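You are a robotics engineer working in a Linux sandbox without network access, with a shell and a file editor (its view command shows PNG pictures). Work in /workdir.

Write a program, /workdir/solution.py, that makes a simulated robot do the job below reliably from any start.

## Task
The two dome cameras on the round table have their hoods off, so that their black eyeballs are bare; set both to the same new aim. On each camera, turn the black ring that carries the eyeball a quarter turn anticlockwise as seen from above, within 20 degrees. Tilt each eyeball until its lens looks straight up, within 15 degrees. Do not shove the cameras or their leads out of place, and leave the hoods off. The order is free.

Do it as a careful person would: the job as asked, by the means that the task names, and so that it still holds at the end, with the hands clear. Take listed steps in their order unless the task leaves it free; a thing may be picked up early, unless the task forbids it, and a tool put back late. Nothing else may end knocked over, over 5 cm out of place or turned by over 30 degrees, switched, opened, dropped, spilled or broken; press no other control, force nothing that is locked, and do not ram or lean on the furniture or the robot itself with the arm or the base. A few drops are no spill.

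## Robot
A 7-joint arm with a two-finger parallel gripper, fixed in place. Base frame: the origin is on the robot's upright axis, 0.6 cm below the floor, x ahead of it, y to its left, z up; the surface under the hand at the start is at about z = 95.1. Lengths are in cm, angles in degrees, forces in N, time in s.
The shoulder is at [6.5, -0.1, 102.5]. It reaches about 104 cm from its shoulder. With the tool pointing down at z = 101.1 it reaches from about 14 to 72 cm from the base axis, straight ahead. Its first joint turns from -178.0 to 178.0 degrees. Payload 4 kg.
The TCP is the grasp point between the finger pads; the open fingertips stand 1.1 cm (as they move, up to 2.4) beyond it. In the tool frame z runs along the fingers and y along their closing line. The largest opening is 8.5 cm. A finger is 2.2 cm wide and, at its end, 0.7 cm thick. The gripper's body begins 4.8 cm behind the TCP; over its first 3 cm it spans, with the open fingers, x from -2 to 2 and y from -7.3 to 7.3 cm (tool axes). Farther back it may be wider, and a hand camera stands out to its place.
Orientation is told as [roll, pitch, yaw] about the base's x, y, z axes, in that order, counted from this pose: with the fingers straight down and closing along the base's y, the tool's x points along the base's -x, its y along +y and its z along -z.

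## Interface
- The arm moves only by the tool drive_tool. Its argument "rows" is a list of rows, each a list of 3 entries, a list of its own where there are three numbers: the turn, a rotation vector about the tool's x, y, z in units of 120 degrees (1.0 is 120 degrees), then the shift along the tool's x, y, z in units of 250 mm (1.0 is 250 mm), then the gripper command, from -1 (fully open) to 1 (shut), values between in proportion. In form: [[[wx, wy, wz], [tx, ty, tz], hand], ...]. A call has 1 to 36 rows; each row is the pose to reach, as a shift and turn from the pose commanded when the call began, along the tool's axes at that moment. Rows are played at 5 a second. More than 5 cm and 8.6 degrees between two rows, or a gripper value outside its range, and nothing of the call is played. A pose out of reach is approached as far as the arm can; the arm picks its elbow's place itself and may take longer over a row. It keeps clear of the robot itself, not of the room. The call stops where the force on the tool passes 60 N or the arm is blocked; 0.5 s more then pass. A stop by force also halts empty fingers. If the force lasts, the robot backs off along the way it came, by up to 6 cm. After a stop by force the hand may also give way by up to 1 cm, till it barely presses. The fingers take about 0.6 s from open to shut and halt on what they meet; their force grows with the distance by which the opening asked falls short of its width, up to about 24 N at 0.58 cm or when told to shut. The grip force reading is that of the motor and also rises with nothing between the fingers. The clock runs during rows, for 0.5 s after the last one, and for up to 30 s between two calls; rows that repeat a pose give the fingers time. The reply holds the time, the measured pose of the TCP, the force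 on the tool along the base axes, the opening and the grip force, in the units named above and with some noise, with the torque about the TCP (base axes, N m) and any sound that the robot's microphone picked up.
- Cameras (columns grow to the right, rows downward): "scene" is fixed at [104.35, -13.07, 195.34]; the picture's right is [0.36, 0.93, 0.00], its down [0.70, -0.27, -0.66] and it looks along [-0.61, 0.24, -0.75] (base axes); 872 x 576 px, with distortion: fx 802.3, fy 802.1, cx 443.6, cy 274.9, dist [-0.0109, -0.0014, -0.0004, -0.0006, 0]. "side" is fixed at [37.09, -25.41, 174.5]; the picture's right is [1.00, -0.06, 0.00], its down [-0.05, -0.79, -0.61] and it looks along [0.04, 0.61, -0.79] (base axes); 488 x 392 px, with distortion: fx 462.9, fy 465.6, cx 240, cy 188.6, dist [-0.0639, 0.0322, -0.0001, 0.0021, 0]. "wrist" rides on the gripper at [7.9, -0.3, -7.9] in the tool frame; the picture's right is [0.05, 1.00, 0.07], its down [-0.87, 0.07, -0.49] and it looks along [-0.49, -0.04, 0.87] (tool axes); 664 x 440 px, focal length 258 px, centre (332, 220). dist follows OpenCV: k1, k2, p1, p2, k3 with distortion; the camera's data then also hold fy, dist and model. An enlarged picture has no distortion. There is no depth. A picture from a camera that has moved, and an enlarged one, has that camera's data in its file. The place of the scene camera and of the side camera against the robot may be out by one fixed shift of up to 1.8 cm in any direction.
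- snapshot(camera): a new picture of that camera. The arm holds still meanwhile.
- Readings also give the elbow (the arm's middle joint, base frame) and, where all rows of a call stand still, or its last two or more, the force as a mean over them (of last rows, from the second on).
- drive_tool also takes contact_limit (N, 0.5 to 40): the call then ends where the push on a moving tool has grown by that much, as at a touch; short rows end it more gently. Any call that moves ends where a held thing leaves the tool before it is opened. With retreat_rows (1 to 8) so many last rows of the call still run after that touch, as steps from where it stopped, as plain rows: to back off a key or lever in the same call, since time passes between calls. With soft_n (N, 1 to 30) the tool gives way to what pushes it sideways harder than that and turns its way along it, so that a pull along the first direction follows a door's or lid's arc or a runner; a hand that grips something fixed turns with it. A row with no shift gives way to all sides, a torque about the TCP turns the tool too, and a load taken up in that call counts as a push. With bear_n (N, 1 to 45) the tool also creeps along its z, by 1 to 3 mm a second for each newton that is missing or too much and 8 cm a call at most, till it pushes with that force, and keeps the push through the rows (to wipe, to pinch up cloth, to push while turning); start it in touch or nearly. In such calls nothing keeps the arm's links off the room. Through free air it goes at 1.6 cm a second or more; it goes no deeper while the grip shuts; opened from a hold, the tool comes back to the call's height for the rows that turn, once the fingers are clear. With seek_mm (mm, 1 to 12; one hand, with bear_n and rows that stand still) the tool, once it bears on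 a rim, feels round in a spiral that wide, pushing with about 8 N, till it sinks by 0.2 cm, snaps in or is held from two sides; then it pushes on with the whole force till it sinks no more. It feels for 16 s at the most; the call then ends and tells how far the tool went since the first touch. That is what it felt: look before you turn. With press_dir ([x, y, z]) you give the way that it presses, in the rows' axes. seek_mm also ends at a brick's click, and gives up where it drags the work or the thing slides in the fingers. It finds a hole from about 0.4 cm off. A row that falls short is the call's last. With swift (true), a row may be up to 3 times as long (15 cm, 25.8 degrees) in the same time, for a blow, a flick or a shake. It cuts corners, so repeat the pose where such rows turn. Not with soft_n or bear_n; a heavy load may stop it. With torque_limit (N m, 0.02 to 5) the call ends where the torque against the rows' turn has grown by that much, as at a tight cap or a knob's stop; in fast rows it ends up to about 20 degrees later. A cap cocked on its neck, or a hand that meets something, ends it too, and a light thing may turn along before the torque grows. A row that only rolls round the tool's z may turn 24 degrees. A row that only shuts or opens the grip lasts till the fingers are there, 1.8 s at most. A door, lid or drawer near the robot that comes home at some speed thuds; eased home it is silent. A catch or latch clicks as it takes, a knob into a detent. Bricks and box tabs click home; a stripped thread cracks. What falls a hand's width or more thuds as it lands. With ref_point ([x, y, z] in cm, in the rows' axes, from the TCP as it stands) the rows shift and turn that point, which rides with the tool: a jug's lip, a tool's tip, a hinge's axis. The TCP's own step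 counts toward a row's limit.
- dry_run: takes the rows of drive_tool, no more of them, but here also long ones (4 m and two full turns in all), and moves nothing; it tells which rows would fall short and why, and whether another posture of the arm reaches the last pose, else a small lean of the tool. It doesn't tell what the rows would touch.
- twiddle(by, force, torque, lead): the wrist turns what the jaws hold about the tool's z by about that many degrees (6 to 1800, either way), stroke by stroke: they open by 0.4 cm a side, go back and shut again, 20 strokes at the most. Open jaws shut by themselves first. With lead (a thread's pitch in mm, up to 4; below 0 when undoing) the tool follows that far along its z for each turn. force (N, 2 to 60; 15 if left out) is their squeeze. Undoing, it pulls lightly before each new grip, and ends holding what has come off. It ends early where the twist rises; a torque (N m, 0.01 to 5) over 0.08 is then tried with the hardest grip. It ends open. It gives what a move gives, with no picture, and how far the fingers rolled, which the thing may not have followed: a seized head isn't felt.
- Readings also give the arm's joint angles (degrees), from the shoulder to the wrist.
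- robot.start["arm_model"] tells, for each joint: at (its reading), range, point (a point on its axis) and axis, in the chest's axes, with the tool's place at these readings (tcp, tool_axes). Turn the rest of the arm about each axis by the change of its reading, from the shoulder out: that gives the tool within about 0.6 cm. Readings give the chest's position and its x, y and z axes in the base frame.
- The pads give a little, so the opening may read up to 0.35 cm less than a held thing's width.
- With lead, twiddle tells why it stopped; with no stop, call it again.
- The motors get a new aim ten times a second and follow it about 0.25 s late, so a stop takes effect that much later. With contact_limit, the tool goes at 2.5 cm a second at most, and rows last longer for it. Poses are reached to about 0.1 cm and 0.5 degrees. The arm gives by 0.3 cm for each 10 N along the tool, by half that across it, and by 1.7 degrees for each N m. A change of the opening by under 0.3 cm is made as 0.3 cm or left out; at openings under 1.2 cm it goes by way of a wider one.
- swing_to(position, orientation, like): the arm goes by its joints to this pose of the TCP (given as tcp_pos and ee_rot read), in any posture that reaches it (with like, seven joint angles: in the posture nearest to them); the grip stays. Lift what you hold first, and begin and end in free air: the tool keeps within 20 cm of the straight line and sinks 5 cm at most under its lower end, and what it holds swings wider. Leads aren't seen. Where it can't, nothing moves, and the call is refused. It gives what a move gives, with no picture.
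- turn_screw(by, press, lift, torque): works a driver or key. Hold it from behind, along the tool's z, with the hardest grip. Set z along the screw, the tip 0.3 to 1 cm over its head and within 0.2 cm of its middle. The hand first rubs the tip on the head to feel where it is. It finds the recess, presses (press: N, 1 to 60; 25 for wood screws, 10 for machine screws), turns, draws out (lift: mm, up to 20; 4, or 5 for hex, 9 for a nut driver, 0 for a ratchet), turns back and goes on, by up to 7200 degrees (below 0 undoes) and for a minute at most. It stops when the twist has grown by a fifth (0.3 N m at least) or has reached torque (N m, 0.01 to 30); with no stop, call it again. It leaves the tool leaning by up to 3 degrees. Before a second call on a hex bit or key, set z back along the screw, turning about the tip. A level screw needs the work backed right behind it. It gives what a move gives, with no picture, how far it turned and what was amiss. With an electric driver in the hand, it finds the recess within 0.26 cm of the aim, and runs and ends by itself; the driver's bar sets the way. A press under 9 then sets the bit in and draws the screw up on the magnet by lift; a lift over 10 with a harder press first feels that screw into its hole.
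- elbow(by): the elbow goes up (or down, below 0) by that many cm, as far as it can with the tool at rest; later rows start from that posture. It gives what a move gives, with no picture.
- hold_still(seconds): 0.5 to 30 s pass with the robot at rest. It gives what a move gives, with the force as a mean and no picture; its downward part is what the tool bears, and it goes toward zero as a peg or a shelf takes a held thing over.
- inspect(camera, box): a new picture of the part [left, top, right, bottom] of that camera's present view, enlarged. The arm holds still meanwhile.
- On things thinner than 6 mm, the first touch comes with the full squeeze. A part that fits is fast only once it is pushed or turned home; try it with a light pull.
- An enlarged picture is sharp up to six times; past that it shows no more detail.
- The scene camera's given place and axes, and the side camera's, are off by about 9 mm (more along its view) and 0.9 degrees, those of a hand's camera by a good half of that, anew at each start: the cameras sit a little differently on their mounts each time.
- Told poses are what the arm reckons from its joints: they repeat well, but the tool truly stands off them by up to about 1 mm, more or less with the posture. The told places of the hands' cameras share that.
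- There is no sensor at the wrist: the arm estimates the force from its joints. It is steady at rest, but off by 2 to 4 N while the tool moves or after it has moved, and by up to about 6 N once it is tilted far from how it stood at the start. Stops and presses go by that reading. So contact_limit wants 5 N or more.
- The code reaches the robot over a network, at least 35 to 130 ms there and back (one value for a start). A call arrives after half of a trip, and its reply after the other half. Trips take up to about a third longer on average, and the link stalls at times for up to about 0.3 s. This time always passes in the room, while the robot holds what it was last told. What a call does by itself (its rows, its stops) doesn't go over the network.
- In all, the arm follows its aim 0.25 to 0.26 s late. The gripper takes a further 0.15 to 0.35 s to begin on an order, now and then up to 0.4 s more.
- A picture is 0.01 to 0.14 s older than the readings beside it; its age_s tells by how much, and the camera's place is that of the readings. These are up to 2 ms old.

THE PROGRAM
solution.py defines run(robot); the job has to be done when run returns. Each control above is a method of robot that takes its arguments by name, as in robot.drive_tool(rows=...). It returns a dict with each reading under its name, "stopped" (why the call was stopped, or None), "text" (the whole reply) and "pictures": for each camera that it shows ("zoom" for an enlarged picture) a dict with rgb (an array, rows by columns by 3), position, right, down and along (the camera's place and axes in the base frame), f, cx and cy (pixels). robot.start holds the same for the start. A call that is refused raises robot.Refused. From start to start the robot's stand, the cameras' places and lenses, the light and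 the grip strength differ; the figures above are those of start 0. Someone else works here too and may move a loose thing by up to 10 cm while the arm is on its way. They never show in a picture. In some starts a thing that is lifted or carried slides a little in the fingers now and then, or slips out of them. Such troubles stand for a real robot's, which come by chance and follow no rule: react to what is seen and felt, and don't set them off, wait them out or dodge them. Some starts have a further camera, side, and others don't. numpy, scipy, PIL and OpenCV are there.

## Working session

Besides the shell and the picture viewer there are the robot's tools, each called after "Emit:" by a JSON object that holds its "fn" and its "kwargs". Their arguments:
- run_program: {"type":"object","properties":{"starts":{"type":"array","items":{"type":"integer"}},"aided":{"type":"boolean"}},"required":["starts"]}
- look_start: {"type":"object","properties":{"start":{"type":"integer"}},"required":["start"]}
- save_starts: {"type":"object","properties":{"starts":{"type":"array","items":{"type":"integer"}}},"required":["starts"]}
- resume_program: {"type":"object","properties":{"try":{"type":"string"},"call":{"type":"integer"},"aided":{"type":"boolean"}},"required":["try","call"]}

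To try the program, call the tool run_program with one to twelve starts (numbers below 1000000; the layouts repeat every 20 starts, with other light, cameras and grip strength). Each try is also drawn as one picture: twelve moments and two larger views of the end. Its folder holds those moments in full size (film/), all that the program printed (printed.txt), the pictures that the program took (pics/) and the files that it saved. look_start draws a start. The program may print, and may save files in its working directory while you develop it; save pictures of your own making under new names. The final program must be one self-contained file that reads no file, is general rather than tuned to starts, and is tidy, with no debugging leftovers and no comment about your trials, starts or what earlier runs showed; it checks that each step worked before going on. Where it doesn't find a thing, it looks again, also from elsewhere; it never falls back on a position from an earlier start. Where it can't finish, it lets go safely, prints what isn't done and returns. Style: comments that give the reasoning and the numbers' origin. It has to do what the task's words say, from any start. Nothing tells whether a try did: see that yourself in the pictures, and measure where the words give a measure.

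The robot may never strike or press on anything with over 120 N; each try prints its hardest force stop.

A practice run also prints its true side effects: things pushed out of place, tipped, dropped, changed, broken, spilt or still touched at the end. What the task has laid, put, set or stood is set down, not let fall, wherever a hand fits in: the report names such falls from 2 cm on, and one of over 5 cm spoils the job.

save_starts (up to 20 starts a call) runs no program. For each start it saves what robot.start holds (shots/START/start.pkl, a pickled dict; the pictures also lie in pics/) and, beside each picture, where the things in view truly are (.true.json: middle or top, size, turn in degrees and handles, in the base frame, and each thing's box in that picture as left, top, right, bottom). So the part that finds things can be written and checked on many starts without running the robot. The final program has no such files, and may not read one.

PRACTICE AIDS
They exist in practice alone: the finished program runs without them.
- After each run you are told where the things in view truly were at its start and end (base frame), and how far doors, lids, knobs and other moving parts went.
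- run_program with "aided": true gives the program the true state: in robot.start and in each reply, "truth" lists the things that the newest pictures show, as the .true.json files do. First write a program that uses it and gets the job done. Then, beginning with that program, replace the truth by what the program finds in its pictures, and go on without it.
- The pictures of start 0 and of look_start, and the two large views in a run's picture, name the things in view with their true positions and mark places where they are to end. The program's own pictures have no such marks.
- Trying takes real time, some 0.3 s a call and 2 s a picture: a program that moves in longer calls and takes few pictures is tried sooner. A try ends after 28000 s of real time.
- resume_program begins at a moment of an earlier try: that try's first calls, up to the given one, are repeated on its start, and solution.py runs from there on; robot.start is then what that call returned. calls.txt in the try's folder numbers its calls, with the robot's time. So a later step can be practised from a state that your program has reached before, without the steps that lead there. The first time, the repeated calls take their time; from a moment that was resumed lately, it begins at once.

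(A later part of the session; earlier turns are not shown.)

```bash
cd /workdir && cat -n main.py
```

```text
     1	"""Re-aim two open dome cameras: ring a quarter turn anticlockwise, lens straight up.
     2	
     3	A dome camera is a round base with a thin white rim and three screw bosses. On it sits the
     4	black pan ring, with a white index mark and two flat cheeks; the eyeball hinges between the
     5	cheeks, tilts toward the mark, and has twelve LEDs round its lens.
     6	
     7	The ring is turned by its cheeks and the eyeball is tilted by its body, so the lens barrel and
     8	the parts on the board stay untouched. The hand camera measures the angles before and after
     9	each stroke. Lengths are in cm and angles in degrees, in the base frame; a pose is a pair of
    10	the TCP's position and a matrix whose columns are the tool's axes.
    11	"""
    12	import cv2
    13	import numpy as np
    14	from scipy.ndimage import map_coordinates, maximum_filter
    15	from scipy.optimize import least_squares
    16	from scipy.spatial.transform import Rotation
    17	
    18	# The robot, from its description.
    19	UP = np.array([0.0, 0.0, 1.0])
    20	TOOL_DOWN = np.diag([-1.0, 1.0, -1.0])  # the tool's axes at orientation [0, 0, 0]
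    21	ARM_AXIS = np.array([6.0, 0.0, 0.0])    # the first joint's upright axis passes here
    22	FULL_OPENING = 8.5
    23	NOMINAL_TABLE = 95.1                    # only aims the first looks; heights are then measured
    24	
    25	# The dome camera's proportions, measured in close-ups; its actual scale is fitted.
    26	RIM_HEIGHT = 1.4                        # over the table; the heights below are over the rim
    27	RIM_RADIUS = 5.0
    28	BOSS_CIRCLE = 4.72
    29	MARK_RADIUS, MARK_HEIGHT = 2.78, 0.72
    30	PIVOT_HEIGHT = 3.55
    31	BALL_WIDTH = 5.6
    32	CHEEKS_WIDTH = 5.85
    33	LENS_DISTANCE = 3.03                    # from the pivot to the LEDs' plane
    34	LED_CIRCLE = 1.03
    35	
    36	# The job. A stroke is repeated well inside the task's limits of 20 and 15 degrees.
    37	PAN_GOAL, PAN_SLACK = 90.0, 7.0
    38	TILT_GOAL, TILT_SLACK = 2.0, 8.0        # straight up is the hinge's stop: end just short of it
    39	MAX_STROKES = 7                         # two are needed; the others are for second attempts
    40	HOVER = 7.0       # TCP over the pivot that leaves 2.5 cm between fingertips and lens
    41	GRIP_BACK = 1.1   # TCP behind the pivot: the closing fingertips then pass it by about 0.9 cm
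    42	MAX_LEAN = 27.0   # a leaning finger then still clears the ring and the plugs on the board
    43	# The base stands loose and would turn along with the ring, so the hand holds it down.
    44	# The arm gives 0.3 cm for 10 N: aiming this much too low presses with 15 N at the most.
    45	PAN_PRESS, TILT_PRESS = 0.45, 0.2
    46	
    47	
    48	class Trouble(Exception):
    49	    """A step could not be done."""
    50	
    51	
    52	# ---------------------------------------------------------------- geometry
    53	
    54	def wrap(angle, period=360.0):
    55	    return (angle + period / 2) % period - period / 2
    56	
    57	
    58	def level(azimuth):
    59	    """Level unit vector(s) at these azimuths."""
    60	    a = np.radians(azimuth)
    61	    return np.stack([np.cos(a), np.sin(a), np.zeros_like(a)], -1)
    62	
    63	
    64	def azimuth_of(vector):
    65	    return np.degrees(np.arctan2(vector[1], vector[0]))
    66	
    67	
    68	def apart(a, b):
    69	    """Distance as seen from above."""
    70	    return np.linalg.norm((a - b)[..., :2], axis=-1)
    71	
    72	
    73	def outward(point):
    74	    return azimuth_of(point - ARM_AXIS)
    75	
    76	
    77	def turn(axis, angle=1.0):
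    78	    return Rotation.from_rotvec(axis * angle, degrees=True).as_matrix()
    79	
    80	
    81	def lean(azimuth, angle):
    82	    """The rotation that tips an upright thing's top toward this azimuth."""
    83	    return turn(level(azimuth + 90), angle)
    84	
    85	
    86	def upright(heading):
    87	    """Tool axes with the fingers down and the hand camera on the side of this azimuth."""
    88	    return turn(UP, heading - 180) @ TOOL_DOWN
    89	
    90	
    91	def lean_and_heading(axes):
    92	    """Split tool axes into a lean (rotation vector) and the heading of the upright tool."""
    93	    tip = np.cross(UP, -axes[:, 2])
    94	    sine = np.linalg.norm(tip)
    95	    tip *= np.degrees(np.arctan2(sine, -axes[2, 2])) / max(sine, 1e-9)
    96	    return tip, azimuth_of(turn(-tip) @ axes[:, 0])
    97	
    98	
    99	def ease(point):
   100	    """A small lean toward the robot that keeps the wrist in reach over a far point."""
   101	    return lean(outward(point), -np.clip(apart(point, ARM_AXIS) - 54, 0, 14))
   102	
   103	
   104	def facing(pivot, axes, distance):
   105	    """The pose whose fingers point at the pivot from this distance."""
   106	    return pivot - distance * axes[:, 2], axes
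   107	
   108	
   109	def path(start, *goals, step=4.0):
   110	    """Poses from start through the goals, within a row's limits of 5 cm and 8.6 degrees.
   111	
   112	    The last joint is at its middle when the heading points outward, so headings are counted
   113	    from there and the tool never rolls through the far side, where that joint ends.
   114	    """
   115	    poses = []
   116	    for goal in goals:
   117	        ends = []
   118	        for position, axes in (start, goal):
   119	            tip, heading = lean_and_heading(axes)
   120	            out = outward(position)
   121	            ends.append(np.r_[position, tip, out + wrap(heading - out)])
   122	        change = ends[1] - ends[0]
   123	        angle = np.linalg.norm(change[3:6]) + abs(change[6])
   124	        count = int(max(np.linalg.norm(change[:3]) / step, angle / 8)) + 1
   125	        poses += [(v[:3], turn(v[3:6]) @ upright(v[6])) for v in np.linspace(*ends, count + 1)[1:]]
   126	        start = goal
   127	    return poses
   128	
   129	
   130	# ---------------------------------------------------------------- the arm
   131	
   132	class Arm:
   133	    """Moves the tool through poses in the base frame and checks that it got there."""
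   134	
   135	    def __init__(self, robot):
   136	        self.robot = robot
   137	        self.opening = FULL_OPENING
   138	        self.note(robot.start)
   139	        self.aim = self.pose  # the commanded pose, from which rows are counted
   140	        position, axes = self.pose
   141	        wrist = robot.start["pictures"]["wrist"]
   142	        self.eye = axes.T @ (wrist["position"] - position)
   143	        self.eye_axes = axes.T @ camera_axes(wrist)
   144	
   145	    def note(self, reply):
   146	        axes = Rotation.from_euler("xyz", reply["ee_rot"], degrees=True).as_matrix() @ TOOL_DOWN
   147	        self.pose = np.array(reply["tcp_pos"], float), axes
   148	        self.width = reply["grip_width"]
   149	
   150	    def is_at(self, pose, slack):
   151	        angle = np.degrees(Rotation.from_matrix(self.pose[1].T @ pose[1]).magnitude())
   152	        return np.linalg.norm(self.pose[0] - pose[0]) < slack and angle < 5 * slack
   153	
   154	    def rows(self, poses):
   155	        position, axes = self.aim
   156	        return [[(Rotation.from_matrix(axes.T @ a).as_rotvec(degrees=True) / 120).tolist(),
   157	                 (axes.T @ (p - position) / 25).tolist(),
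   158	                 float(1 - 2 * self.opening / FULL_OPENING)] for p, a in poses]
   159	
   160	    def arrive(self, reply, goal, slack):
   161	        """Take in a move's reply. After a stop or a shortfall, the aim is where the tool is."""
   162	        self.note(reply)
   163	        if reply["stopped"] or "out of reach" in reply["text"] or not self.is_at(goal, slack):
   164	            self.aim = self.pose
   165	            raise Trouble("a move ended early (%s)" % (reply["stopped"] or "pose not reached"))
   166	        self.aim = goal
   167	
   168	    def play(self, poses, slack=0.4, **options):
   169	        for i in range(0, len(poses), 22):  # 22 rows of 8 degrees stay under half a turn
   170	            part = poses[i:i + 22]
   171	            self.arrive(self.robot.drive_tool(rows=self.rows(part), **options), part[-1], slack)
   172	
   173	    def go(self, *goals, step=4.0, **options):
   174	        self.play(path(self.aim, *goals, step=step), **options)
   175	
   176	    def can_reach(self, poses):
   177	        picks = np.unique(np.linspace(0, len(poses) - 1, 36).round().astype(int))
   178	        reply = self.robot.dry_run(rows=self.rows([poses[i] for i in picks]))
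   179	        return "fall short" not in reply["text"]
   180	
   181	    def set_opening(self, opening):
   182	        self.opening = min(opening, FULL_OPENING)
   183	        self.note(self.robot.drive_tool(rows=self.rows([self.aim] * 2)))
   184	
   185	    def swing(self, azimuth, radius=36.0, tip=0.0):
   186	        """Go high over the table, with the elbow up and the last joint at its middle."""
   187	        position = ARM_AXIS + radius * level(azimuth) + (NOMINAL_TABLE + 28) * UP
   188	        axes = lean(azimuth, -tip) @ upright(azimuth)
   189	        angles = Rotation.from_matrix(axes @ TOOL_DOWN).as_euler("xyz", degrees=True)
   190	        reply = self.robot.swing_to(position=position.tolist(), orientation=angles.tolist(),
   191	                                    like=[float(azimuth), 10, 0, 70, 0, 100, 0])
   192	        self.arrive(reply, (position, axes), 0.4)
   193	
   194	    def wrist_camera(self):
   195	        """The hand camera's data at the present pose."""
   196	        position, axes = self.pose
   197	        return placed(self.robot.start["pictures"]["wrist"], position + axes @ self.eye,
   198	                      axes @ self.eye_axes)
   199	
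   200	    def zoom(self, name, centre, radius):
   201	        """An enlarged picture of that much room round a point, or None if it is out of view."""
   202	        camera = self.wrist_camera() if name == "wrist" else self.robot.start["pictures"][name]
   203	        pixel, in_view = project(camera, centre)
   204	        if not in_view:
   205	            return None
   206	        half = camera["f"] * radius / ((centre - camera["position"]) @ camera["along"])
   207	        height, width = camera["rgb"].shape[:2]
   208	        box = np.clip(np.r_[pixel - half, pixel + half], 0, [width, height] * 2)
   209	        return self.robot.inspect(camera=name, box=box.astype(int).tolist())["pictures"]["zoom"]
   210	
   211	
   212	# ---------------------------------------------------------------- pictures
   213	
   214	def camera_axes(picture):
   215	    return np.column_stack([picture["right"], picture["down"], picture["along"]])
   216	
   217	
   218	def placed(picture, position, axes):
   219	    return dict(picture, position=position, right=axes[:, 0], down=axes[:, 1], along=axes[:, 2])
   220	
   221	
   222	def corrected(picture, fix):
   223	    """The picture with its camera shifted by fix[:3] and turned by fix[3:], in its own axes."""
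   224	    axes = camera_axes(picture)
   225	    return placed(picture, picture["position"] + axes @ fix[:3], axes @ turn(fix[3:]))
   226	
   227	
   228	def project(picture, points):
   229	    """The points' pixels, and whether they lie in the picture."""
   230	    local = (points - picture["position"]) @ camera_axes(picture)
   231	    flat = local[..., :2] / np.maximum(local[..., 2:], 1e-3)
   232	    k1, k2 = picture.get("dist", (0, 0))[:2]
   233	    r2 = np.minimum((flat ** 2).sum(-1, keepdims=True), 1)  # the polynomial holds only in view
   234	    focal = np.array([picture["f"], picture.get("fy", picture["f"])])
   235	    pixels = flat * (1 + k1 * r2 + k2 * r2 ** 2) * focal + [picture["cx"], picture["cy"]]
   236	    return pixels, ((pixels > 0) & (pixels < picture["rgb"].shape[1::-1])).all(-1)
   237	
   238	
   239	def brightness(picture, points, blur=0.8):
   240	    """Log brightness where the points appear, so that differences don't depend on the light."""
   241	    grey = cv2.GaussianBlur(picture["rgb"].mean(2, dtype=np.float32), (0, 0), blur)
   242	    pixels = project(picture, points)[0] - 0.5
   243	    values = map_coordinates(grey, [pixels[..., 1], pixels[..., 0]], order=1, mode="nearest")
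   244	    return np.log(values + 10)  # the offset keeps the grain in black areas from counting
   245	
   246	
   247	def plane_grid(half, step):
   248	    """Offsets of a level square grid."""
   249	    count = round(half / step)
   250	    x, y = np.meshgrid(*[np.arange(-count, count + 1) * step] * 2)
   251	    return np.stack([x, y, np.zeros_like(x)], -1)
   252	
   253	
   254	def mean_over(image, mask):
   255	    return cv2.filter2D(image, -1, (mask / mask.sum()).astype(np.float32))
   256	
   257	
   258	def dark_discs(picture):
   259	    """Places near the robot where a dark disc of a base's size lies on a bright top, best first."""
   260	    grid = plane_grid(95, 0.75) + (NOMINAL_TABLE + RIM_HEIGHT) * UP
   261	    flat = brightness(picture, grid, blur=1.5)
   262	    offsets = plane_grid(9, 0.75)
   263	    radius = np.linalg.norm(offsets, axis=-1)
   264	    contrasts = []
   265	    for direction in level(np.arange(0.0, 360.0, 45.0)):
   266	        sector = offsets @ direction > 0.92 * radius
   267	        contrasts.append(mean_over(flat, sector & (abs(radius - RIM_RADIUS - 2) < 0.9))
   268	                         - mean_over(flat, sector & (radius < RIM_RADIUS)))
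   269	    # Seen from the side, the eyeball hides the table in up to two of the eight sectors.
   270	    score = np.sort(contrasts, axis=0)[2] * project(picture, grid)[1] * (apart(grid, ARM_AXIS) < 85)
   271	    peaks = (score == maximum_filter(score, 15)) & (score > 0.35)
   272	    return grid[peaks][np.argsort(-score[peaks])][:4]
   273	
   274	
   275	def rim_crossing(profile):
   276	    """The middle (as an index) of a bright line with dark on both sides, or None."""
   277	    third = len(profile) // 3
   278	    peak = third + np.argmax(profile[third:-third])
   279	    floor = max(profile[:peak].min(), profile[peak:].min())
   280	    if profile[peak] < 1.5 * floor:
   281	        return None
   282	    above = profile - (profile[peak] + floor) / 2
   283	    first = np.flatnonzero(above[:peak] < 0)[-1] + 1
   284	    last = peak + np.flatnonzero(above[peak:] < 0)[0]
   285	    return np.average(np.arange(first, last), weights=above[first:last])
   286	
   287	
   288	def find_rim(picture, guess):
   289	    """The white rim near guess, laid on the level of guess: (centre, points on it), or None."""
   290	    if picture is None:
   291	        return None
   292	    # Keep only thin bright lines (the rim is 0.23 cm wide) and find the best circle among them.
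   293	    grid = guess + plane_grid(10, 0.06)
   294	    lines = cv2.morphologyEx(brightness(picture, grid), cv2.MORPH_TOPHAT,
   295	                             cv2.getStructuringElement(cv2.MORPH_ELLIPSE, (11, 11)))
   296	    lines = np.clip(lines - 0.25, 0, 0.5) * project(picture, grid)[1]
< truncated lines 298-393 >
...re, points).all(0)
   393	        return angles[np.argmax(score)], score.max()
   394	
   395	    def find_lens(self, picture):
   396	        """The lens's direction, at which a circle of twelve spots shows best, and its contrast."""
   397	        tips = plane_grid(80, 1.25).reshape(-1, 3)
   398	        frames = turn(tips[np.linalg.norm(tips, axis=1) < 80])
   399	        to_eye = picture["position"] - self.pivot
   400	        frames = frames[frames[:, :, 2] @ to_eye > 0.45 * np.linalg.norm(to_eye)]
   401	
   402	        def circle(radius):
   403	            local = self.scale * (LENS_DISTANCE * UP + radius * level(np.arange(0.0, 360.0, 5.0)))
   404	            return brightness(picture, self.pivot + local @ frames.transpose(0, 2, 1), blur=1.5)
   405	
   406	        # A spot differs from the face on all four sides. It is brighter, or darker where a lamp
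   407	        # glares in the face; the ribs of the eyeball are lines and differ on two sides only.
   408	        spots = circle(LED_CIRCLE)
   409	        steps = spots - np.array([np.roll(spots, 3, 1), np.roll(spots, -3, 1),
   410	                                  circle(LED_CIRCLE - 0.26), circle(LED_CIRCLE + 0.26)])
   411	        contrast = np.maximum(steps.min(0), -steps.max(0)).clip(0).reshape(len(frames), 12, 6)
   412	        score = np.sort(contrast, axis=1)[:, :9].mean(1).max(1)  # stray highlights don't count
   413	        return frames[np.argmax(score), :, 2], score.max()
   414	
   415	
   416	# ---------------------------------------------------------------- looking
   417	
   418	def sightings(arm):
   419	    """Rough centres of the dome cameras in view, first from here and then from elsewhere."""
   420	    names = [name for name in ("wrist", "side", "scene") if name in arm.robot.start["pictures"]]
   421	    lookouts = [(azimuth, radius, tip) for radius, tip in ((36, 15), (50, 25))
   422	                for azimuth in (0, 45, -45)]
   423	    for lookout in [None] + lookouts:
   424	        if lookout:
   425	            try:
   426	                rise(arm)
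   427	                arm.swing(*lookout)
   428	            except arm.robot.Refused:
   429	                continue
   430	        for name in names:
   431	            for place in dark_discs(arm.robot.snapshot(camera=name)["pictures"][name]):
   432	                rim = find_rim(arm.zoom(name, place, 8), place)  # a hood has no such rim
   433	                if rim:
   434	                    yield rim[0]
   435	
   436	
   437	def find_domes(arm):
   438	    """The two dome cameras, or as many as can be found, the nearer one first."""
   439	    domes = []
   440	    for centre in sightings(arm):
   441	        if all(apart(centre, dome.centre) > 2 * RIM_RADIUS for dome in domes):
   442	            domes.append(Dome(centre))
   443	        if len(domes) == 2:
   444	            break
   445	    for dome in domes:
   446	        dome.others = [other for other in domes if other is not dome]
   447	    return sorted(domes, key=lambda dome: apart(dome.centre, ARM_AXIS))
   448	
   449	
   450	def find_again(arm, dome):
   451	    """Search for a dome camera that is not where it was last seen."""
   452	    for centre in sightings(arm):
   453	        if all(apart(centre, dome.centre) < apart(centre, other.centre) for other in dome.others):
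   454	            dome.centre = np.r_[centre[:2], dome.centre[2]]
   455	            return
   456	    raise Trouble("lost sight of it")
   457	
   458	
   459	def view_pose(arm, dome, side, tip, height):
   460	    """A pose that shows the dome camera from this azimuth, 29 + tip degrees off the vertical.
   461	
   462	    The hand camera is mounted 29 degrees (a slope of 0.55) to the fingers. Its view is wide
   463	    enough to make up for headings that the last joint doesn't reach.
   464	    """
   465	    out = outward(dome.pivot)
   466	    axes = upright(out + np.clip(wrap(side - out), -130, 130))
   467	    eye = (height - arm.eye[2]) * (UP + 0.55 * level(side))
   468	    tipped = ease(dome.pivot) @ lean(side, tip)
   469	    return dome.pivot + tipped @ (eye - axes @ arm.eye), tipped @ axes
   470	
   471	
   472	def glance(arm, dome):
   473	    """A close-up from where the hand is, and the rim in it (None if it doesn't show)."""
   474	    picture = arm.zoom("wrist", dome.centre + UP, 7.5)
   475	    picture = picture and corrected(picture, dome.fix)
   476	    return picture, find_rim(picture, dome.centre)
   477	
   478	
   479	def look(arm, dome, side, tip=0.0, height=9.0):
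   480	    """Take a close-up from this side, following the dome camera if it has been moved."""
   481	    for _ in range(4):
   482	        arm.go(view_pose(arm, dome, side, tip, height))
   483	        picture, rim = glance(arm, dome)
   484	        if rim is None:
   485	            find_again(arm, dome)
   486	        elif apart(rim[0], dome.centre) > 3:  # more than the unknown height and mount explain
   487	            dome.centre = rim[0]
   488	        else:
   489	            return picture, rim[0], rim[1]
   490	    raise Trouble("no clear view of it")
   491	
   492	
   493	def survey(arm, dome):
   494	    """Measure the dome camera's place and size, from above and from two opposite sides."""
   495	    for _ in range(4):
   496	        out = outward(dome.centre)
   497	        # Near the robot, leaning straight back would bring the wrist over the shoulder.
   498	        above = out + (0 if apart(dome.centre, ARM_AXIS) > 42 else 60), -22, 14
   499	        top, dome.centre, points = look(arm, dome, *above)
   500	        top_pose, first_place = arm.aim, dome.centre
   501	        views = [(top, points)]
   502	        for side in (out + 90, out - 90):
   503	            picture, _, points = look(arm, dome, side, tip=12)
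   504	            views.append((picture, points))
   505	        # The fit would take a move between the views for a mounting error: rule that out.
   506	        arm.go(top_pose)
   507	        _, rim = glance(arm, dome)
   508	        if rim is None or apart(rim[0], first_place) > 0.25:
   509	            continue
   510	        centre, radius, fix = fit_rim(views)
   511	        if abs(radius / RIM_RADIUS - 1) < 0.12 and abs(fix).max() < 2.5:
   512	            dome.centre, dome.scale, dome.fix = centre, radius / RIM_RADIUS, fix
   513	            dome.azimuth = azimuth_of(dome.find_lens(corrected(top, fix))[0])
   514	            return
   515	    raise Trouble("its views don't agree")
   516	
   517	
   518	def read_angles(arm, dome):
   519	    """Measure place, pan and tilt from the mark's side; try other sides in case of glare."""
   520	    for aside, tip in ((0, 0), (30, -8), (-30, -8), (0, 10), (50, 0), (-50, 0),
   521	                       (110, 0), (-110, 0), (180, 0)):
   522	        picture, dome.centre, _ = look(arm, dome, dome.azimuth + aside, tip)
   523	        boss, boss_contrast = dome.find_bosses(picture)
   524	        mark, mark_contrast = dome.find_mark(picture)
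   525	        lens, lens_contrast = dome.find_lens(picture)
   526	        # The limits lie between what the parts give and what the clutter round them gives.
   527	        # The hinge keeps the lens in line with the mark, which checks the one by the other.
   528	        if (boss_contrast > 0.6 and mark_contrast > 0.4 and lens_contrast > 0.2
   529	                and abs(lens @ level(mark + 90)) < 0.12):
   530	            if dome.ring_zero is None:
   531	                dome.ring_zero = mark - boss
   532	            # The bosses repeat every 120 degrees: take the reading nearest to what is expected.
   533	            dome.turned += wrap(mark - boss - dome.ring_zero - dome.turned, 120)
   534	            dome.azimuth = mark
   535	            dome.tilt = np.degrees(np.arctan2(lens @ level(mark), lens[2]))
   536	            dome.checked = True
   537	            return
   538	    raise Trouble("its ring and lens can't be made out")
   539	
   540	
   541	# ---------------------------------------------------------------- turning
   542	
   543	def pan_strokes(dome):
   544	    """Ways to turn the ring, as (tool axes at the grip, axis, angle): pads flat on the cheeks."""
   545	    angle = PAN_GOAL - dome.turned
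   546	    middle = outward(dome.pivot) - angle / 2
   547	    return [(upright(middle + wrap(dome.azimuth - middle, 180)), UP, angle)]
   548	
   549	
   550	def tilt_strokes(dome):
   551	    """Ways to raise the lens: pads on the eyeball's front and back, between the cheeks.
   552	
   553	    The hand leans with the lens by half of the stroke and ends as far the other way, which
   554	    keeps the pads off the lens barrel. The other ways are for the edge of the arm's reach.
   555	    """
   556	    angle = min(dome.tilt - TILT_GOAL, 2 * MAX_LEAN)
   557	    out = outward(dome.pivot)
   558	    axes = upright(out + wrap(dome.azimuth + 90 - out, 180))
   559	    return [(lean(dome.azimuth, angle / 2 + more) @ lean(dome.azimuth + 90, aside) @ axes,
   560	             level(dome.azimuth + 90), -angle)
   561	            for aside in (0, 15, -15) for more in (0, 6, -6) if angle / 2 + abs(more) <= MAX_LEAN]
   562	
   563	
   564	def straightened(pivot, axes):
   565	    return ease(pivot) @ upright(lean_and_heading(axes)[1])
   566	
   567	
   568	def plan_stroke(arm, dome):
   569	    """The next stroke that is in reach: its job and the tool's axes along it."""
   570	    jobs = dome.to_do()
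   571	    # Leaning outward costs reach, so tilt while the lens points most nearly across the arm.
   572	    if abs(wrap(dome.azimuth - outward(dome.pivot), 180)) > 45:
   573	        jobs.reverse()
   574	    for job in jobs:
   575	        for axes, axis, angle in pan_strokes(dome) if job == "pan" else tilt_strokes(dome):
   576	            sweep = [turn(axis, a) @ axes for a in np.linspace(0, angle, int(abs(angle) / 4) + 2)]
   577	            way_in, way_out = [facing(dome.pivot, straightened(dome.pivot, a), HOVER)
   578	                               for a in (sweep[0], sweep[-1])]
   579	            held = [facing(dome.pivot, a, GRIP_BACK) for a in sweep]
   580	            if arm.can_reach(path(arm.aim, way_in, *held, way_out)):
   581	                return job, sweep
   582	    raise Trouble("it is out of reach")
   583	
   584	
   585	def withdraw(arm, pivot):
   586	    """Open, and lift the fingers off the dome camera with the pivot midway between them."""
   587	    arm.set_opening(FULL_OPENING)
   588	    if arm.width < FULL_OPENING - 0.5:
   589	        raise Trouble("the fingers didn't open")
   590	    arm.aim = arm.pose  # a free hand stands at its aim, whatever a stop has made of that
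   591	    axes = straightened(pivot, arm.pose[1])
   592	    distance = max(np.linalg.norm(arm.pose[0] - pivot), GRIP_BACK)
   593	    arm.go(facing(pivot, axes, distance), facing(pivot, axes, HOVER), step=1.5, slack=1.0)
   594	    arm.aim = arm.pose
   595	
   596	
   597	def make_stroke(arm, dome, job, sweep):
   598	    """Grip, hold down, turn about the pivot and let go. The next look tells what came of it."""
   599	    pivot = dome.pivot
   600	    width, press = (CHEEKS_WIDTH, PAN_PRESS) if job == "pan" else (BALL_WIDTH, TILT_PRESS)
   601	    width *= dome.scale
   602	    entry = straightened(pivot, sweep[0])
   603	    held = [facing(pivot, axes, GRIP_BACK) for axes in sweep]
   604	    arm.go(facing(pivot, entry, HOVER))
   605	    _, rim = glance(arm, dome)
   606	    if rim is None or apart(rim[0], dome.centre) > 0.4:
   607	        print("The dome camera is not where it was measured; looking again.")
   608	        return
   609	    dome.checked = False
   610	    try:
   611	        arm.go(facing(pivot, entry, GRIP_BACK), held[0], step=1.0, contact_limit=10)
   612	        arm.set_opening(width + 0.7)
   613	        arm.set_opening(width - 0.9)  # 0.6 cm short gives the full squeeze
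   614	        if abs(arm.width - width) > 0.6:
   615	            raise Trouble("the grip is %.1f cm wide, not %.1f" % (arm.width, width))
   616	        if job == "pan":
   617	            # The ring will go somewhere between none and all of the way, most likely all.
   618	            dome.turned += 0.6 * (PAN_GOAL - dome.turned)
   619	        pressed = [(position - press * UP, axes) for position, axes in held]
   620	        # The repeated rows let the arm, which follows late, press before and after it turns.
   621	        arm.play(pressed[:1] * 2 + pressed + pressed[-1:] * 2 + held[-1:], slack=0.8)
   622	    except Trouble as trouble:
   623	        print("The %s stroke was given up: %s." % (job, trouble))
   624	    withdraw(arm, pivot)
   625	
   626	
   627	def reaim(arm, dome):
   628	    survey(arm, dome)
   629	    read_angles(arm, dome)
   630	    for _ in range(MAX_STROKES):
   631	        if not dome.to_do():
   632	            return
   633	        make_stroke(arm, dome, *plan_stroke(arm, dome))
   634	        read_angles(arm, dome)
   635	
   636	
   637	def rise(arm):
   638	    """Open the hand, lift it clear of the things on the table, then draw it up and back."""
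   639	    if arm.width < FULL_OPENING - 0.5:
   640	        arm.set_opening(FULL_OPENING)
   641	    position, axes = arm.aim = arm.pose
   642	    if position[2] < NOMINAL_TABLE + 20:
   643	        axes = straightened(position, axes)
   644	        clear = np.r_[position[:2], max(position[2], NOMINAL_TABLE + 13)]  # the things are 8 cm tall
   645	        back = max(apart(position, ARM_AXIS) - 45, 0) * level(outward(position))
   646	        arm.go((clear, axes), (np.r_[position[:2], NOMINAL_TABLE + 25] - back, axes),
   647	               step=2.0, slack=1.0)
   648	        arm.aim = arm.pose
   649	
   650	
   651	def run(robot):
   652	    arm = Arm(robot)
   653	    domes = []
   654	    try:
   655	        domes = find_domes(arm)
   656	        for dome in domes:
   657	            try:
   658	                arm.swing(outward(dome.centre))
   659	                reaim(arm, dome)
   660	            except (Trouble, robot.Refused) as trouble:
   661	                print("Leaving a dome camera: %s." % trouble)
   662	            rise(arm)
   663	    except (Trouble, robot.Refused) as trouble:
   664	        print("The arm can't go on: %s." % trouble)
   665	
   666	    if len(domes) < 2:
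   667	        print("NOT DONE: only %d of the two dome cameras found." % len(domes))
   668	    for dome in domes:
   669	        name = "dome camera at (%.0f, %.0f)" % tuple(dome.centre[:2])
   670	        if dome.to_do():
   671	            print("NOT DONE: %s of the %s." % (" and ".join(dome.to_do()), name))
   672	        elif not dome.checked:
   673	            print("NOT CHECKED: the aim of the %s." % name)
   674	        else:
   675	            print("Done: %s, ring turned by %.0f degrees, lens %.0f degrees from straight up."
   676	                  % (name, dome.turned, abs(dome.tilt)))
```

```bash
cd /workdir && cat tail.py; echo ------; cat exp1.py; ls runs | tail -30
```

```text
# ---- development logging
def _log(*a):
    with open('log.txt','a') as f: print(*a,file=f)
def _wrapm(cls,name,fmt):
    old=getattr(cls,name)
    def new(self,*a,**k):
        r=old(self,*a,**k); _log(name,fmt(self,a,r)); return r
    setattr(cls,name,new)
_wrapm(Arm,'note',lambda s,a,r:' '.join(str(a[0].get(k)) for k in ('t','tcp_pos','ee_rot','ft_force','grip_width','grasp_force','joint angles','elbow','stopped'))+' '+' '.join(l for l in a[0]['text'].split('\n') if l.split(':')[0] not in ('t','tcp_pos','ee_rot','ft_force','ft_torque','grip_width','grasp_force','joint angles','elbow','chest position','chest axes',"joints allow a turn about the tool's z of")))
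_wrapm(Arm,'can_reach',lambda s,a,r:r)
for _n in ('find_bosses','find_mark','find_lens'): _wrapm(Dome,_n,lambda s,a,r:'%s %.2f'%(np.round(r[0],2),r[1]))
def _wrapf(name,fmt):
    old=globals()[name]
    def new(*a,**k):
        r=old(*a,**k); _log(name,fmt(a,r)); return r
    globals()[name]=new
_wrapf('find_rim',lambda a,r:r and (np.round(r[0],2).tolist(),len(r[1])))
_wrapf('fit_rim',lambda a,r:[np.round(x,2).tolist() for x in r])
_wrapf('read_angles',lambda a,r:'%s turned %.1f tilt %.1f az %.1f'%(np.round(a[1].pivot,2),a[1].turned,a[1].tilt,a[1].azimuth))
_wrapf('make_stroke',lambda a,r:a[2])
_wrapf('find_again',lambda a,r:'')
------

def run(robot):
    arm=Arm(robot); last={}
    old=arm.note
    def note(r): old(r); last['o']=r
    arm.note=note
    def T(n,c='first'): return [t for t in last['o']['truth'] if t['name']==c+' dome camera'+n][0]
    arm.swing(0,40,15); last['o']=robot.snapshot(camera='wrist')
    P=np.array(T(' eyeball')['pivot'])
    def az(): a=T(' eyeball')['axis']; return np.degrees(np.arctan2(-a[0],a[1]))
    arm.go(facing(P,upright(0),7)); robot.snapshot(camera='wrist')
    arm.go(facing(P,upright(0),1.1),step=1)
    for kind,back,grip,press in (('cheek',.5,5,.45),('cheek',.8,5,.45),('cheek',1.5,5,.45),('cheek',2.0,5,.45),('ball',1.1,4.7,0),('ball',1.1,4.7,.45),('ball',1.1,5.35,.45),('tilt',1.1,5.35,0),('ball',1.1,4.7,.45),('ball',1.1,5.35,.45),('ball',1.1,5.35,.8),('ball',.6,5.35,.45)):
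        s=[kind,back,grip,press]
        for sg in (1,-1):
            P=np.array(T(' eyeball')['pivot']); tl=T(' eyeball')['now']
            h=-30*sg+wrap(az()+30*sg+(0 if kind=='cheek' else 90),180)
            R=lean(az(),0 if kind=='cheek' else tl/2)@upright(h)
            arm.go(facing(P,R,back)); arm.set_opening(6.9 if kind=='cheek' else 6.2); arm.set_opening(grip)
            if kind=='tilt':
                arm.play([facing(P,lean(az(),-a)@R,back) for a in np.linspace(0,38,10)],slack=2); arm.set_opening(8.5); break
            if sg>0: arm.zoom('side',P,6)
            Q=P-UP*press; arm.play([facing(Q,R,back)]*3,slack=2)
            r0=T(' pan ring')['now']; a0=az()
            arm.play([facing(Q,turn(UP,sg*4*(i+1))@R,back) for i in range(15)],slack=2)
            r=T(' pan ring')['now']; s.append('| ring %.1f base %.1f (%.0fN) w %.2f F %.0f'%(sg*(r-r0),sg*(wrap(az()-a0)-r+r0),last['o']['ft_force'][2],last['o']['grip_width'],last['o']['grasp_force']))
            arm.play([facing(P,arm.aim[1],back)]*2,slack=2)
            arm.set_opening(8.5)
        print(*s)
    arm.go(facing(P,upright(0),9))
002_start0
003_start0
006_start0
006_start6
007_start10
007_start5
007_start6
007_start8
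008_start5
009_start0
009_start10
009_start5
009_start8
010_start0
010_start10
010_start5
```

```bash
cd /workdir && sed -n 296,395p main.py
```

```text
    lines = np.clip(lines - 0.25, 0, 0.5) * project(picture, grid)[1]
    distance = np.linalg.norm(plane_grid(6, 0.06), axis=-1)
    radii = RIM_RADIUS * np.arange(0.85, 1.15, 0.015)  # size and height are not yet known
    scores = np.array([mean_over(lines, abs(distance - r) < 0.07) for r in radii])
    size, row, column = np.unravel_index(np.argmax(scores * (apart(grid, guess) < 4)), scores.shape)
    centre, radius = grid[row, column], radii[size]

    # Then find the line's middle on 120 spokes, and fit a circle to those points.
    spokes = level(np.arange(0.0, 360.0, 3.0))
    along = radius + 0.02 * np.arange(-18, 19)
    profiles = np.exp(brightness(picture, centre + spokes[:, None] * along[:, None]))
    points = np.array([centre + spoke * (along[0] + 0.02 * index)
                       for spoke, index in zip(spokes, map(rim_crossing, profiles))
                       if index is not None]).reshape(-1, 3)
    enough = len(spokes) / 3  # the eyeball and the fingers may hide the rest
    if len(points) < enough:
        return None
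    fit = least_squares(lambda v: apart(points, v) - v[2], np.r_[centre[:2], radius],
                        loss="cauchy", f_scale=0.05)
    points = points[abs(fit.fun) < 0.1]
    return (np.r_[fit.x[:2], guess[2]], points) if len(points) >= enough else None


def fit_rim(views):
    """The rim's centre and radius and the hand camera's mounting error, from several views.

    The error rides with the hand while the rim stays put, so views with the hand turned and
    leaned differently tell them apart. A view is a picture and the rim's points found in it.
    """
    rays = [(points - picture["position"]) @ camera_axes(picture) for picture, points in views]

    def misfit(v):
        # Expected spreads: 0.5 cm and 0.5 degrees for the mount, some percent for the size.
        parts = [v[4:] / 0.5, [(v[3] / RIM_RADIUS - 1) / 0.04]]
        for (picture, _), local in zip(views, rays):
            camera = corrected(picture, v[4:])
            origin, sight = camera["position"], local @ camera_axes(camera).T
            hits = origin + sight * (v[2] - origin[2]) / sight[:, 2:]
            parts.append((apart(hits, v[:3]) - v[3]) / 0.05)
        return np.concatenate(parts)

    v = least_squares(misfit, np.r_[views[0][1].mean(0), RIM_RADIUS, np.zeros(6)], loss="soft_l1").x
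    return v[:3], v[3], v[4:]


# ---------------------------------------------------------------- one dome camera

class Dome:
    """What is known of one dome camera, and how its parts are read in a picture."""

    def __init__(self, centre):
        self.centre = centre        # of the rim
        self.scale = 1.0
        self.fix = np.zeros(6)      # the hand camera's mounting error, as fitted here
        self.others = []
        self.azimuth = outward(centre)  # of the ring's mark
        self.tilt = None            # of the lens, from straight up
        self.ring_zero = None       # the mark's angle from a boss before any turning
        self.turned = 0.0           # how far the ring has gone on its base since
        self.checked = False        # whether the angles were read after the last touch

    @property
    def pivot(self):
        return self.centre + self.scale * PIVOT_HEIGHT * UP

    def to_do(self):
        jobs = {"pan": abs(self.turned - PAN_GOAL) > PAN_SLACK,
                "tilt": self.tilt is None or self.tilt > TILT_SLACK}
        return [job for job, is_open in jobs.items() if is_open]

    def in_sight(self, picture, points):
        """Whether the line of sight to each point passes the eyeball."""
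        sight = points - picture["position"]
        sight /= np.linalg.norm(sight, axis=-1, keepdims=True)
        gap = np.linalg.norm(np.cross(sight, self.pivot - picture["position"]), axis=-1)
        return gap > self.scale * BALL_WIDTH / 2 + 0.2

    def find_bosses(self, picture):
        """The azimuth of one of the base's three bosses, and their contrast."""
        angles = np.arange(0.0, 360.0, 0.5)
        middles = self.centre + self.scale * BOSS_CIRCLE * level(angles)
        # A boss is a white collar of about 0.27 cm radius that juts into the dark board.
        inward = level(angles[:, None] + np.linspace(105, 255, 7))
        contrast = (brightness(picture, middles[:, None] + 0.27 * inward)
                    - brightness(picture, middles[:, None] + 0.6 * inward))
        score = np.sort(contrast, axis=1)[:, :4].mean(1).clip(0) * self.in_sight(picture, middles)
        score = score.reshape(3, -1).sum(0)
        return angles[np.argmax(score)], score.max()

    def find_mark(self, picture):
        """The azimuth of the ring's index mark, a radial line 2.7 degrees wide, and its contrast."""
        angles = np.arange(0.0, 360.0, 0.5)
        radii = MARK_RADIUS + np.linspace(-0.12, 0.12, 5)
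        points = self.centre + self.scale * (MARK_HEIGHT * UP + level(angles) * radii[:, None, None])
        values = brightness(picture, points)
        beside = np.max([np.roll(values, shift, 1) for shift in (-14, -8, 8, 14)], axis=0)
        score = (values - beside).min(0) * self.in_sight(picture, points).all(0)
        return angles[np.argmax(score)], score.max()

    def find_lens(self, picture):
```

```bash
cd /workdir && for d in runs/010_start*; do echo == $d; cat $d/printed.txt; done; ls runs/010_start0 runs/010_start0/pics | head -50
```

```text
== runs/010_start0
cheek 0.5 5 0.45 | ring 49.7 base 10.2 (8N) w 6.29 F 24 | ring 50.9 base 8.6 (9N) w 6.29 F 24
cheek 0.8 5 0.45 | ring 49.6 base 10.0 (5N) w 6.29 F 24 | ring 51.0 base 8.6 (5N) w 6.29 F 24
cheek 1.5 5 0.45 | ring 45.0 base 14.7 (6N) w 6.29 F 24 | ring 50.5 base 9.1 (9N) w 6.29 F 23
cheek 2.0 5 0.45 | ring 50.7 base 8.8 (3N) w 6.29 F 24 | ring 52.6 base 7.4 (8N) w 6.29 F 24
ball 1.1 4.7 0 | ring 59.8 base 0.2 (5N) w 5.57 F 23 | ring 10.4 base 49.6 (1N) w 5.57 F 23
ball 1.1 4.7 0.45 | ring 59.9 base 0.1 (11N) w 5.57 F 24 | ring 59.6 base -0.1 (8N) w 5.57 F 24
ball 1.1 5.35 0.45 | ring 60.0 base 0.0 (9N) w 5.57 F 19 | ring 59.7 base -0.2 (8N) w 5.57 F 18
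tilt 1.1 5.35 0
ball 1.1 4.7 0.45 | ring 59.9 base 0.1 (8N) w 5.57 F 24 | ring 59.8 base -0.3 (7N) w 5.57 F 24
ball 1.1 5.35 0.45 | ring 60.1 base -0.2 (6N) w 5.57 F 18 | ring 60.1 base -0.2 (8N) w 5.57 F 18
ball 1.1 5.35 0.8 | ring 60.2 base 0.3 (12N) w 5.57 F 19 | ring 59.6 base 0.1 (12N) w 5.57 F 18
ball 0.6 5.35 0.45 | ring 59.9 base 0.4 (9N) w 5.57 F 18 | ring 60.0 base 0.3 (7N) w 5.57 F 19
== runs/010_start10
cheek 0.5 5 0.45 | ring 53.9 base 6.4 (6N) w 6.26 F 45 | ring 52.0 base 7.7 (8N) w 6.26 F 45
cheek 0.8 5 0.45 | ring 54.0 base 5.6 (11N) w 6.26 F 44 | ring 54.7 base 5.0 (8N) w 6.26 F 45
cheek 1.5 5 0.45 | ring 53.1 base 6.6 (5N) w 6.26 F 45 | ring 50.3 base 9.2 (6N) w 6.26 F 44
cheek 2.0 5 0.45 | ring 32.7 base 27.3 (5N) w 6.26 F 44 | ring 25.1 base 34.9 (6N) w 6.26 F 45
ball 1.1 4.7 0 | ring 51.3 base 9.2 (0N) w 5.56 F 44 | ring 16.2 base 43.7 (0N) w 5.56 F 44
ball 1.1 4.7 0.45 | ring 55.8 base 4.1 (8N) w 5.56 F 44 | ring 58.3 base 1.6 (6N) w 5.56 F 44
ball 1.1 5.35 0.45 | ring 55.8 base 3.8 (5N) w 5.56 F 17 | ring 55.9 base 3.7 (7N) w 5.56 F 17
tilt 1.1 5.35 0
ball 1.1 4.7 0.45 | ring 57.7 base 2.4 (8N) w 5.56 F 44 | ring 57.7 base 1.9 (8N) w 5.56 F 44
ball 1.1 5.35 0.45 | ring 59.3 base 0.3 (7N) w 5.56 F 17 | ring 57.2 base 2.4 (7N) w 5.56 F 17
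ball 1.1 5.35 0.8 | ring 59.5 base 0.1 (10N) w 5.56 F 17 | ring 60.1 base -0.5 (11N) w 5.56 F 18
ball 0.6 5.35 0.45 | ring 58.9 base 1.4 (6N) w 5.56 F 18 | ring 57.3 base 2.5 (5N) w 5.56 F 17
== runs/010_start5
cheek 0.5 5 0.45 | ring 46.3 base 13.8 (9N) w 6.28 F 90 | ring 45.8 base 13.7 (8N) w 6.28 F 90
cheek 0.8 5 0.45 | ring 43.6 base 15.9 (7N) w 6.28 F 89 | ring 39.5 base 20.6 (8N) w 6.28 F 90
cheek 1.5 5 0.45 | ring 46.6 base 13.5 (11N) w 6.28 F 90 | ring 45.3 base 14.2 (5N) w 6.28 F 90
cheek 2.0 5 0.45 | ring 52.8 base 6.8 (7N) w 6.28 F 90 | ring 47.6 base 12.0 (10N) w 6.28 F 90
ball 1.1 4.7 0 | ring 21.3 base 38.3 (1N) w 5.57 F 88 | ring 11.8 base 48.4 (5N) w 5.57 F 88
ball 1.1 4.7 0.45 | ring 57.1 base 2.3 (8N) w 5.57 F 88 | ring 51.1 base 8.8 (6N) w 5.57 F 88
ball 1.1 5.35 0.45 | ring 58.7 base 1.2 (6N) w 5.57 F 22 | ring 59.0 base 1.2 (7N) w 5.57 F 14
tilt 1.1 5.35 0
ball 1.1 4.7 0.45 | ring 52.1 base 8.0 (12N) w 5.57 F 88 | ring 42.7 base 16.8 (9N) w 5.57 F 88
ball 1.1 5.35 0.45 | ring 59.8 base -0.1 (8N) w 5.57 F 23 | ring 59.6 base -0.4 (8N) w 5.57 F 14
ball 1.1 5.35 0.8 | ring 59.9 base -0.2 (16N) w 5.57 F 23 | ring 59.4 base -0.2 (14N) w 5.57 F 15
ball 0.6 5.35 0.45 | ring 58.4 base 1.1 (7N) w 5.57 F 22 | ring 59.2 base 0.3 (8N) w 5.57 F 13
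runs/010_start0:
calls.txt
film
film.png
pics
printed.txt
solution.py

runs/010_start0/pics:
000_scene.json
000_scene.png
000_side.json
000_side.png
000_wrist.json
000_wrist.png
003_wrist.json
003_wrist.png
005_wrist.json
005_wrist.png
011_zoom.json
011_zoom.png
030_zoom.json
030_zoom.png
049_zoom.json
049_zoom.png
068_zoom.json
068_zoom.png
087_zoom.json
087_zoom.png
105_zoom.json
105_zoom.png
122_zoom.json
122_zoom.png
145_zoom.json
145_zoom.png
162_zoom.json
162_zoom.png
179_zoom.json
179_zoom.png
196_zoom.json
196_zoom.png
```

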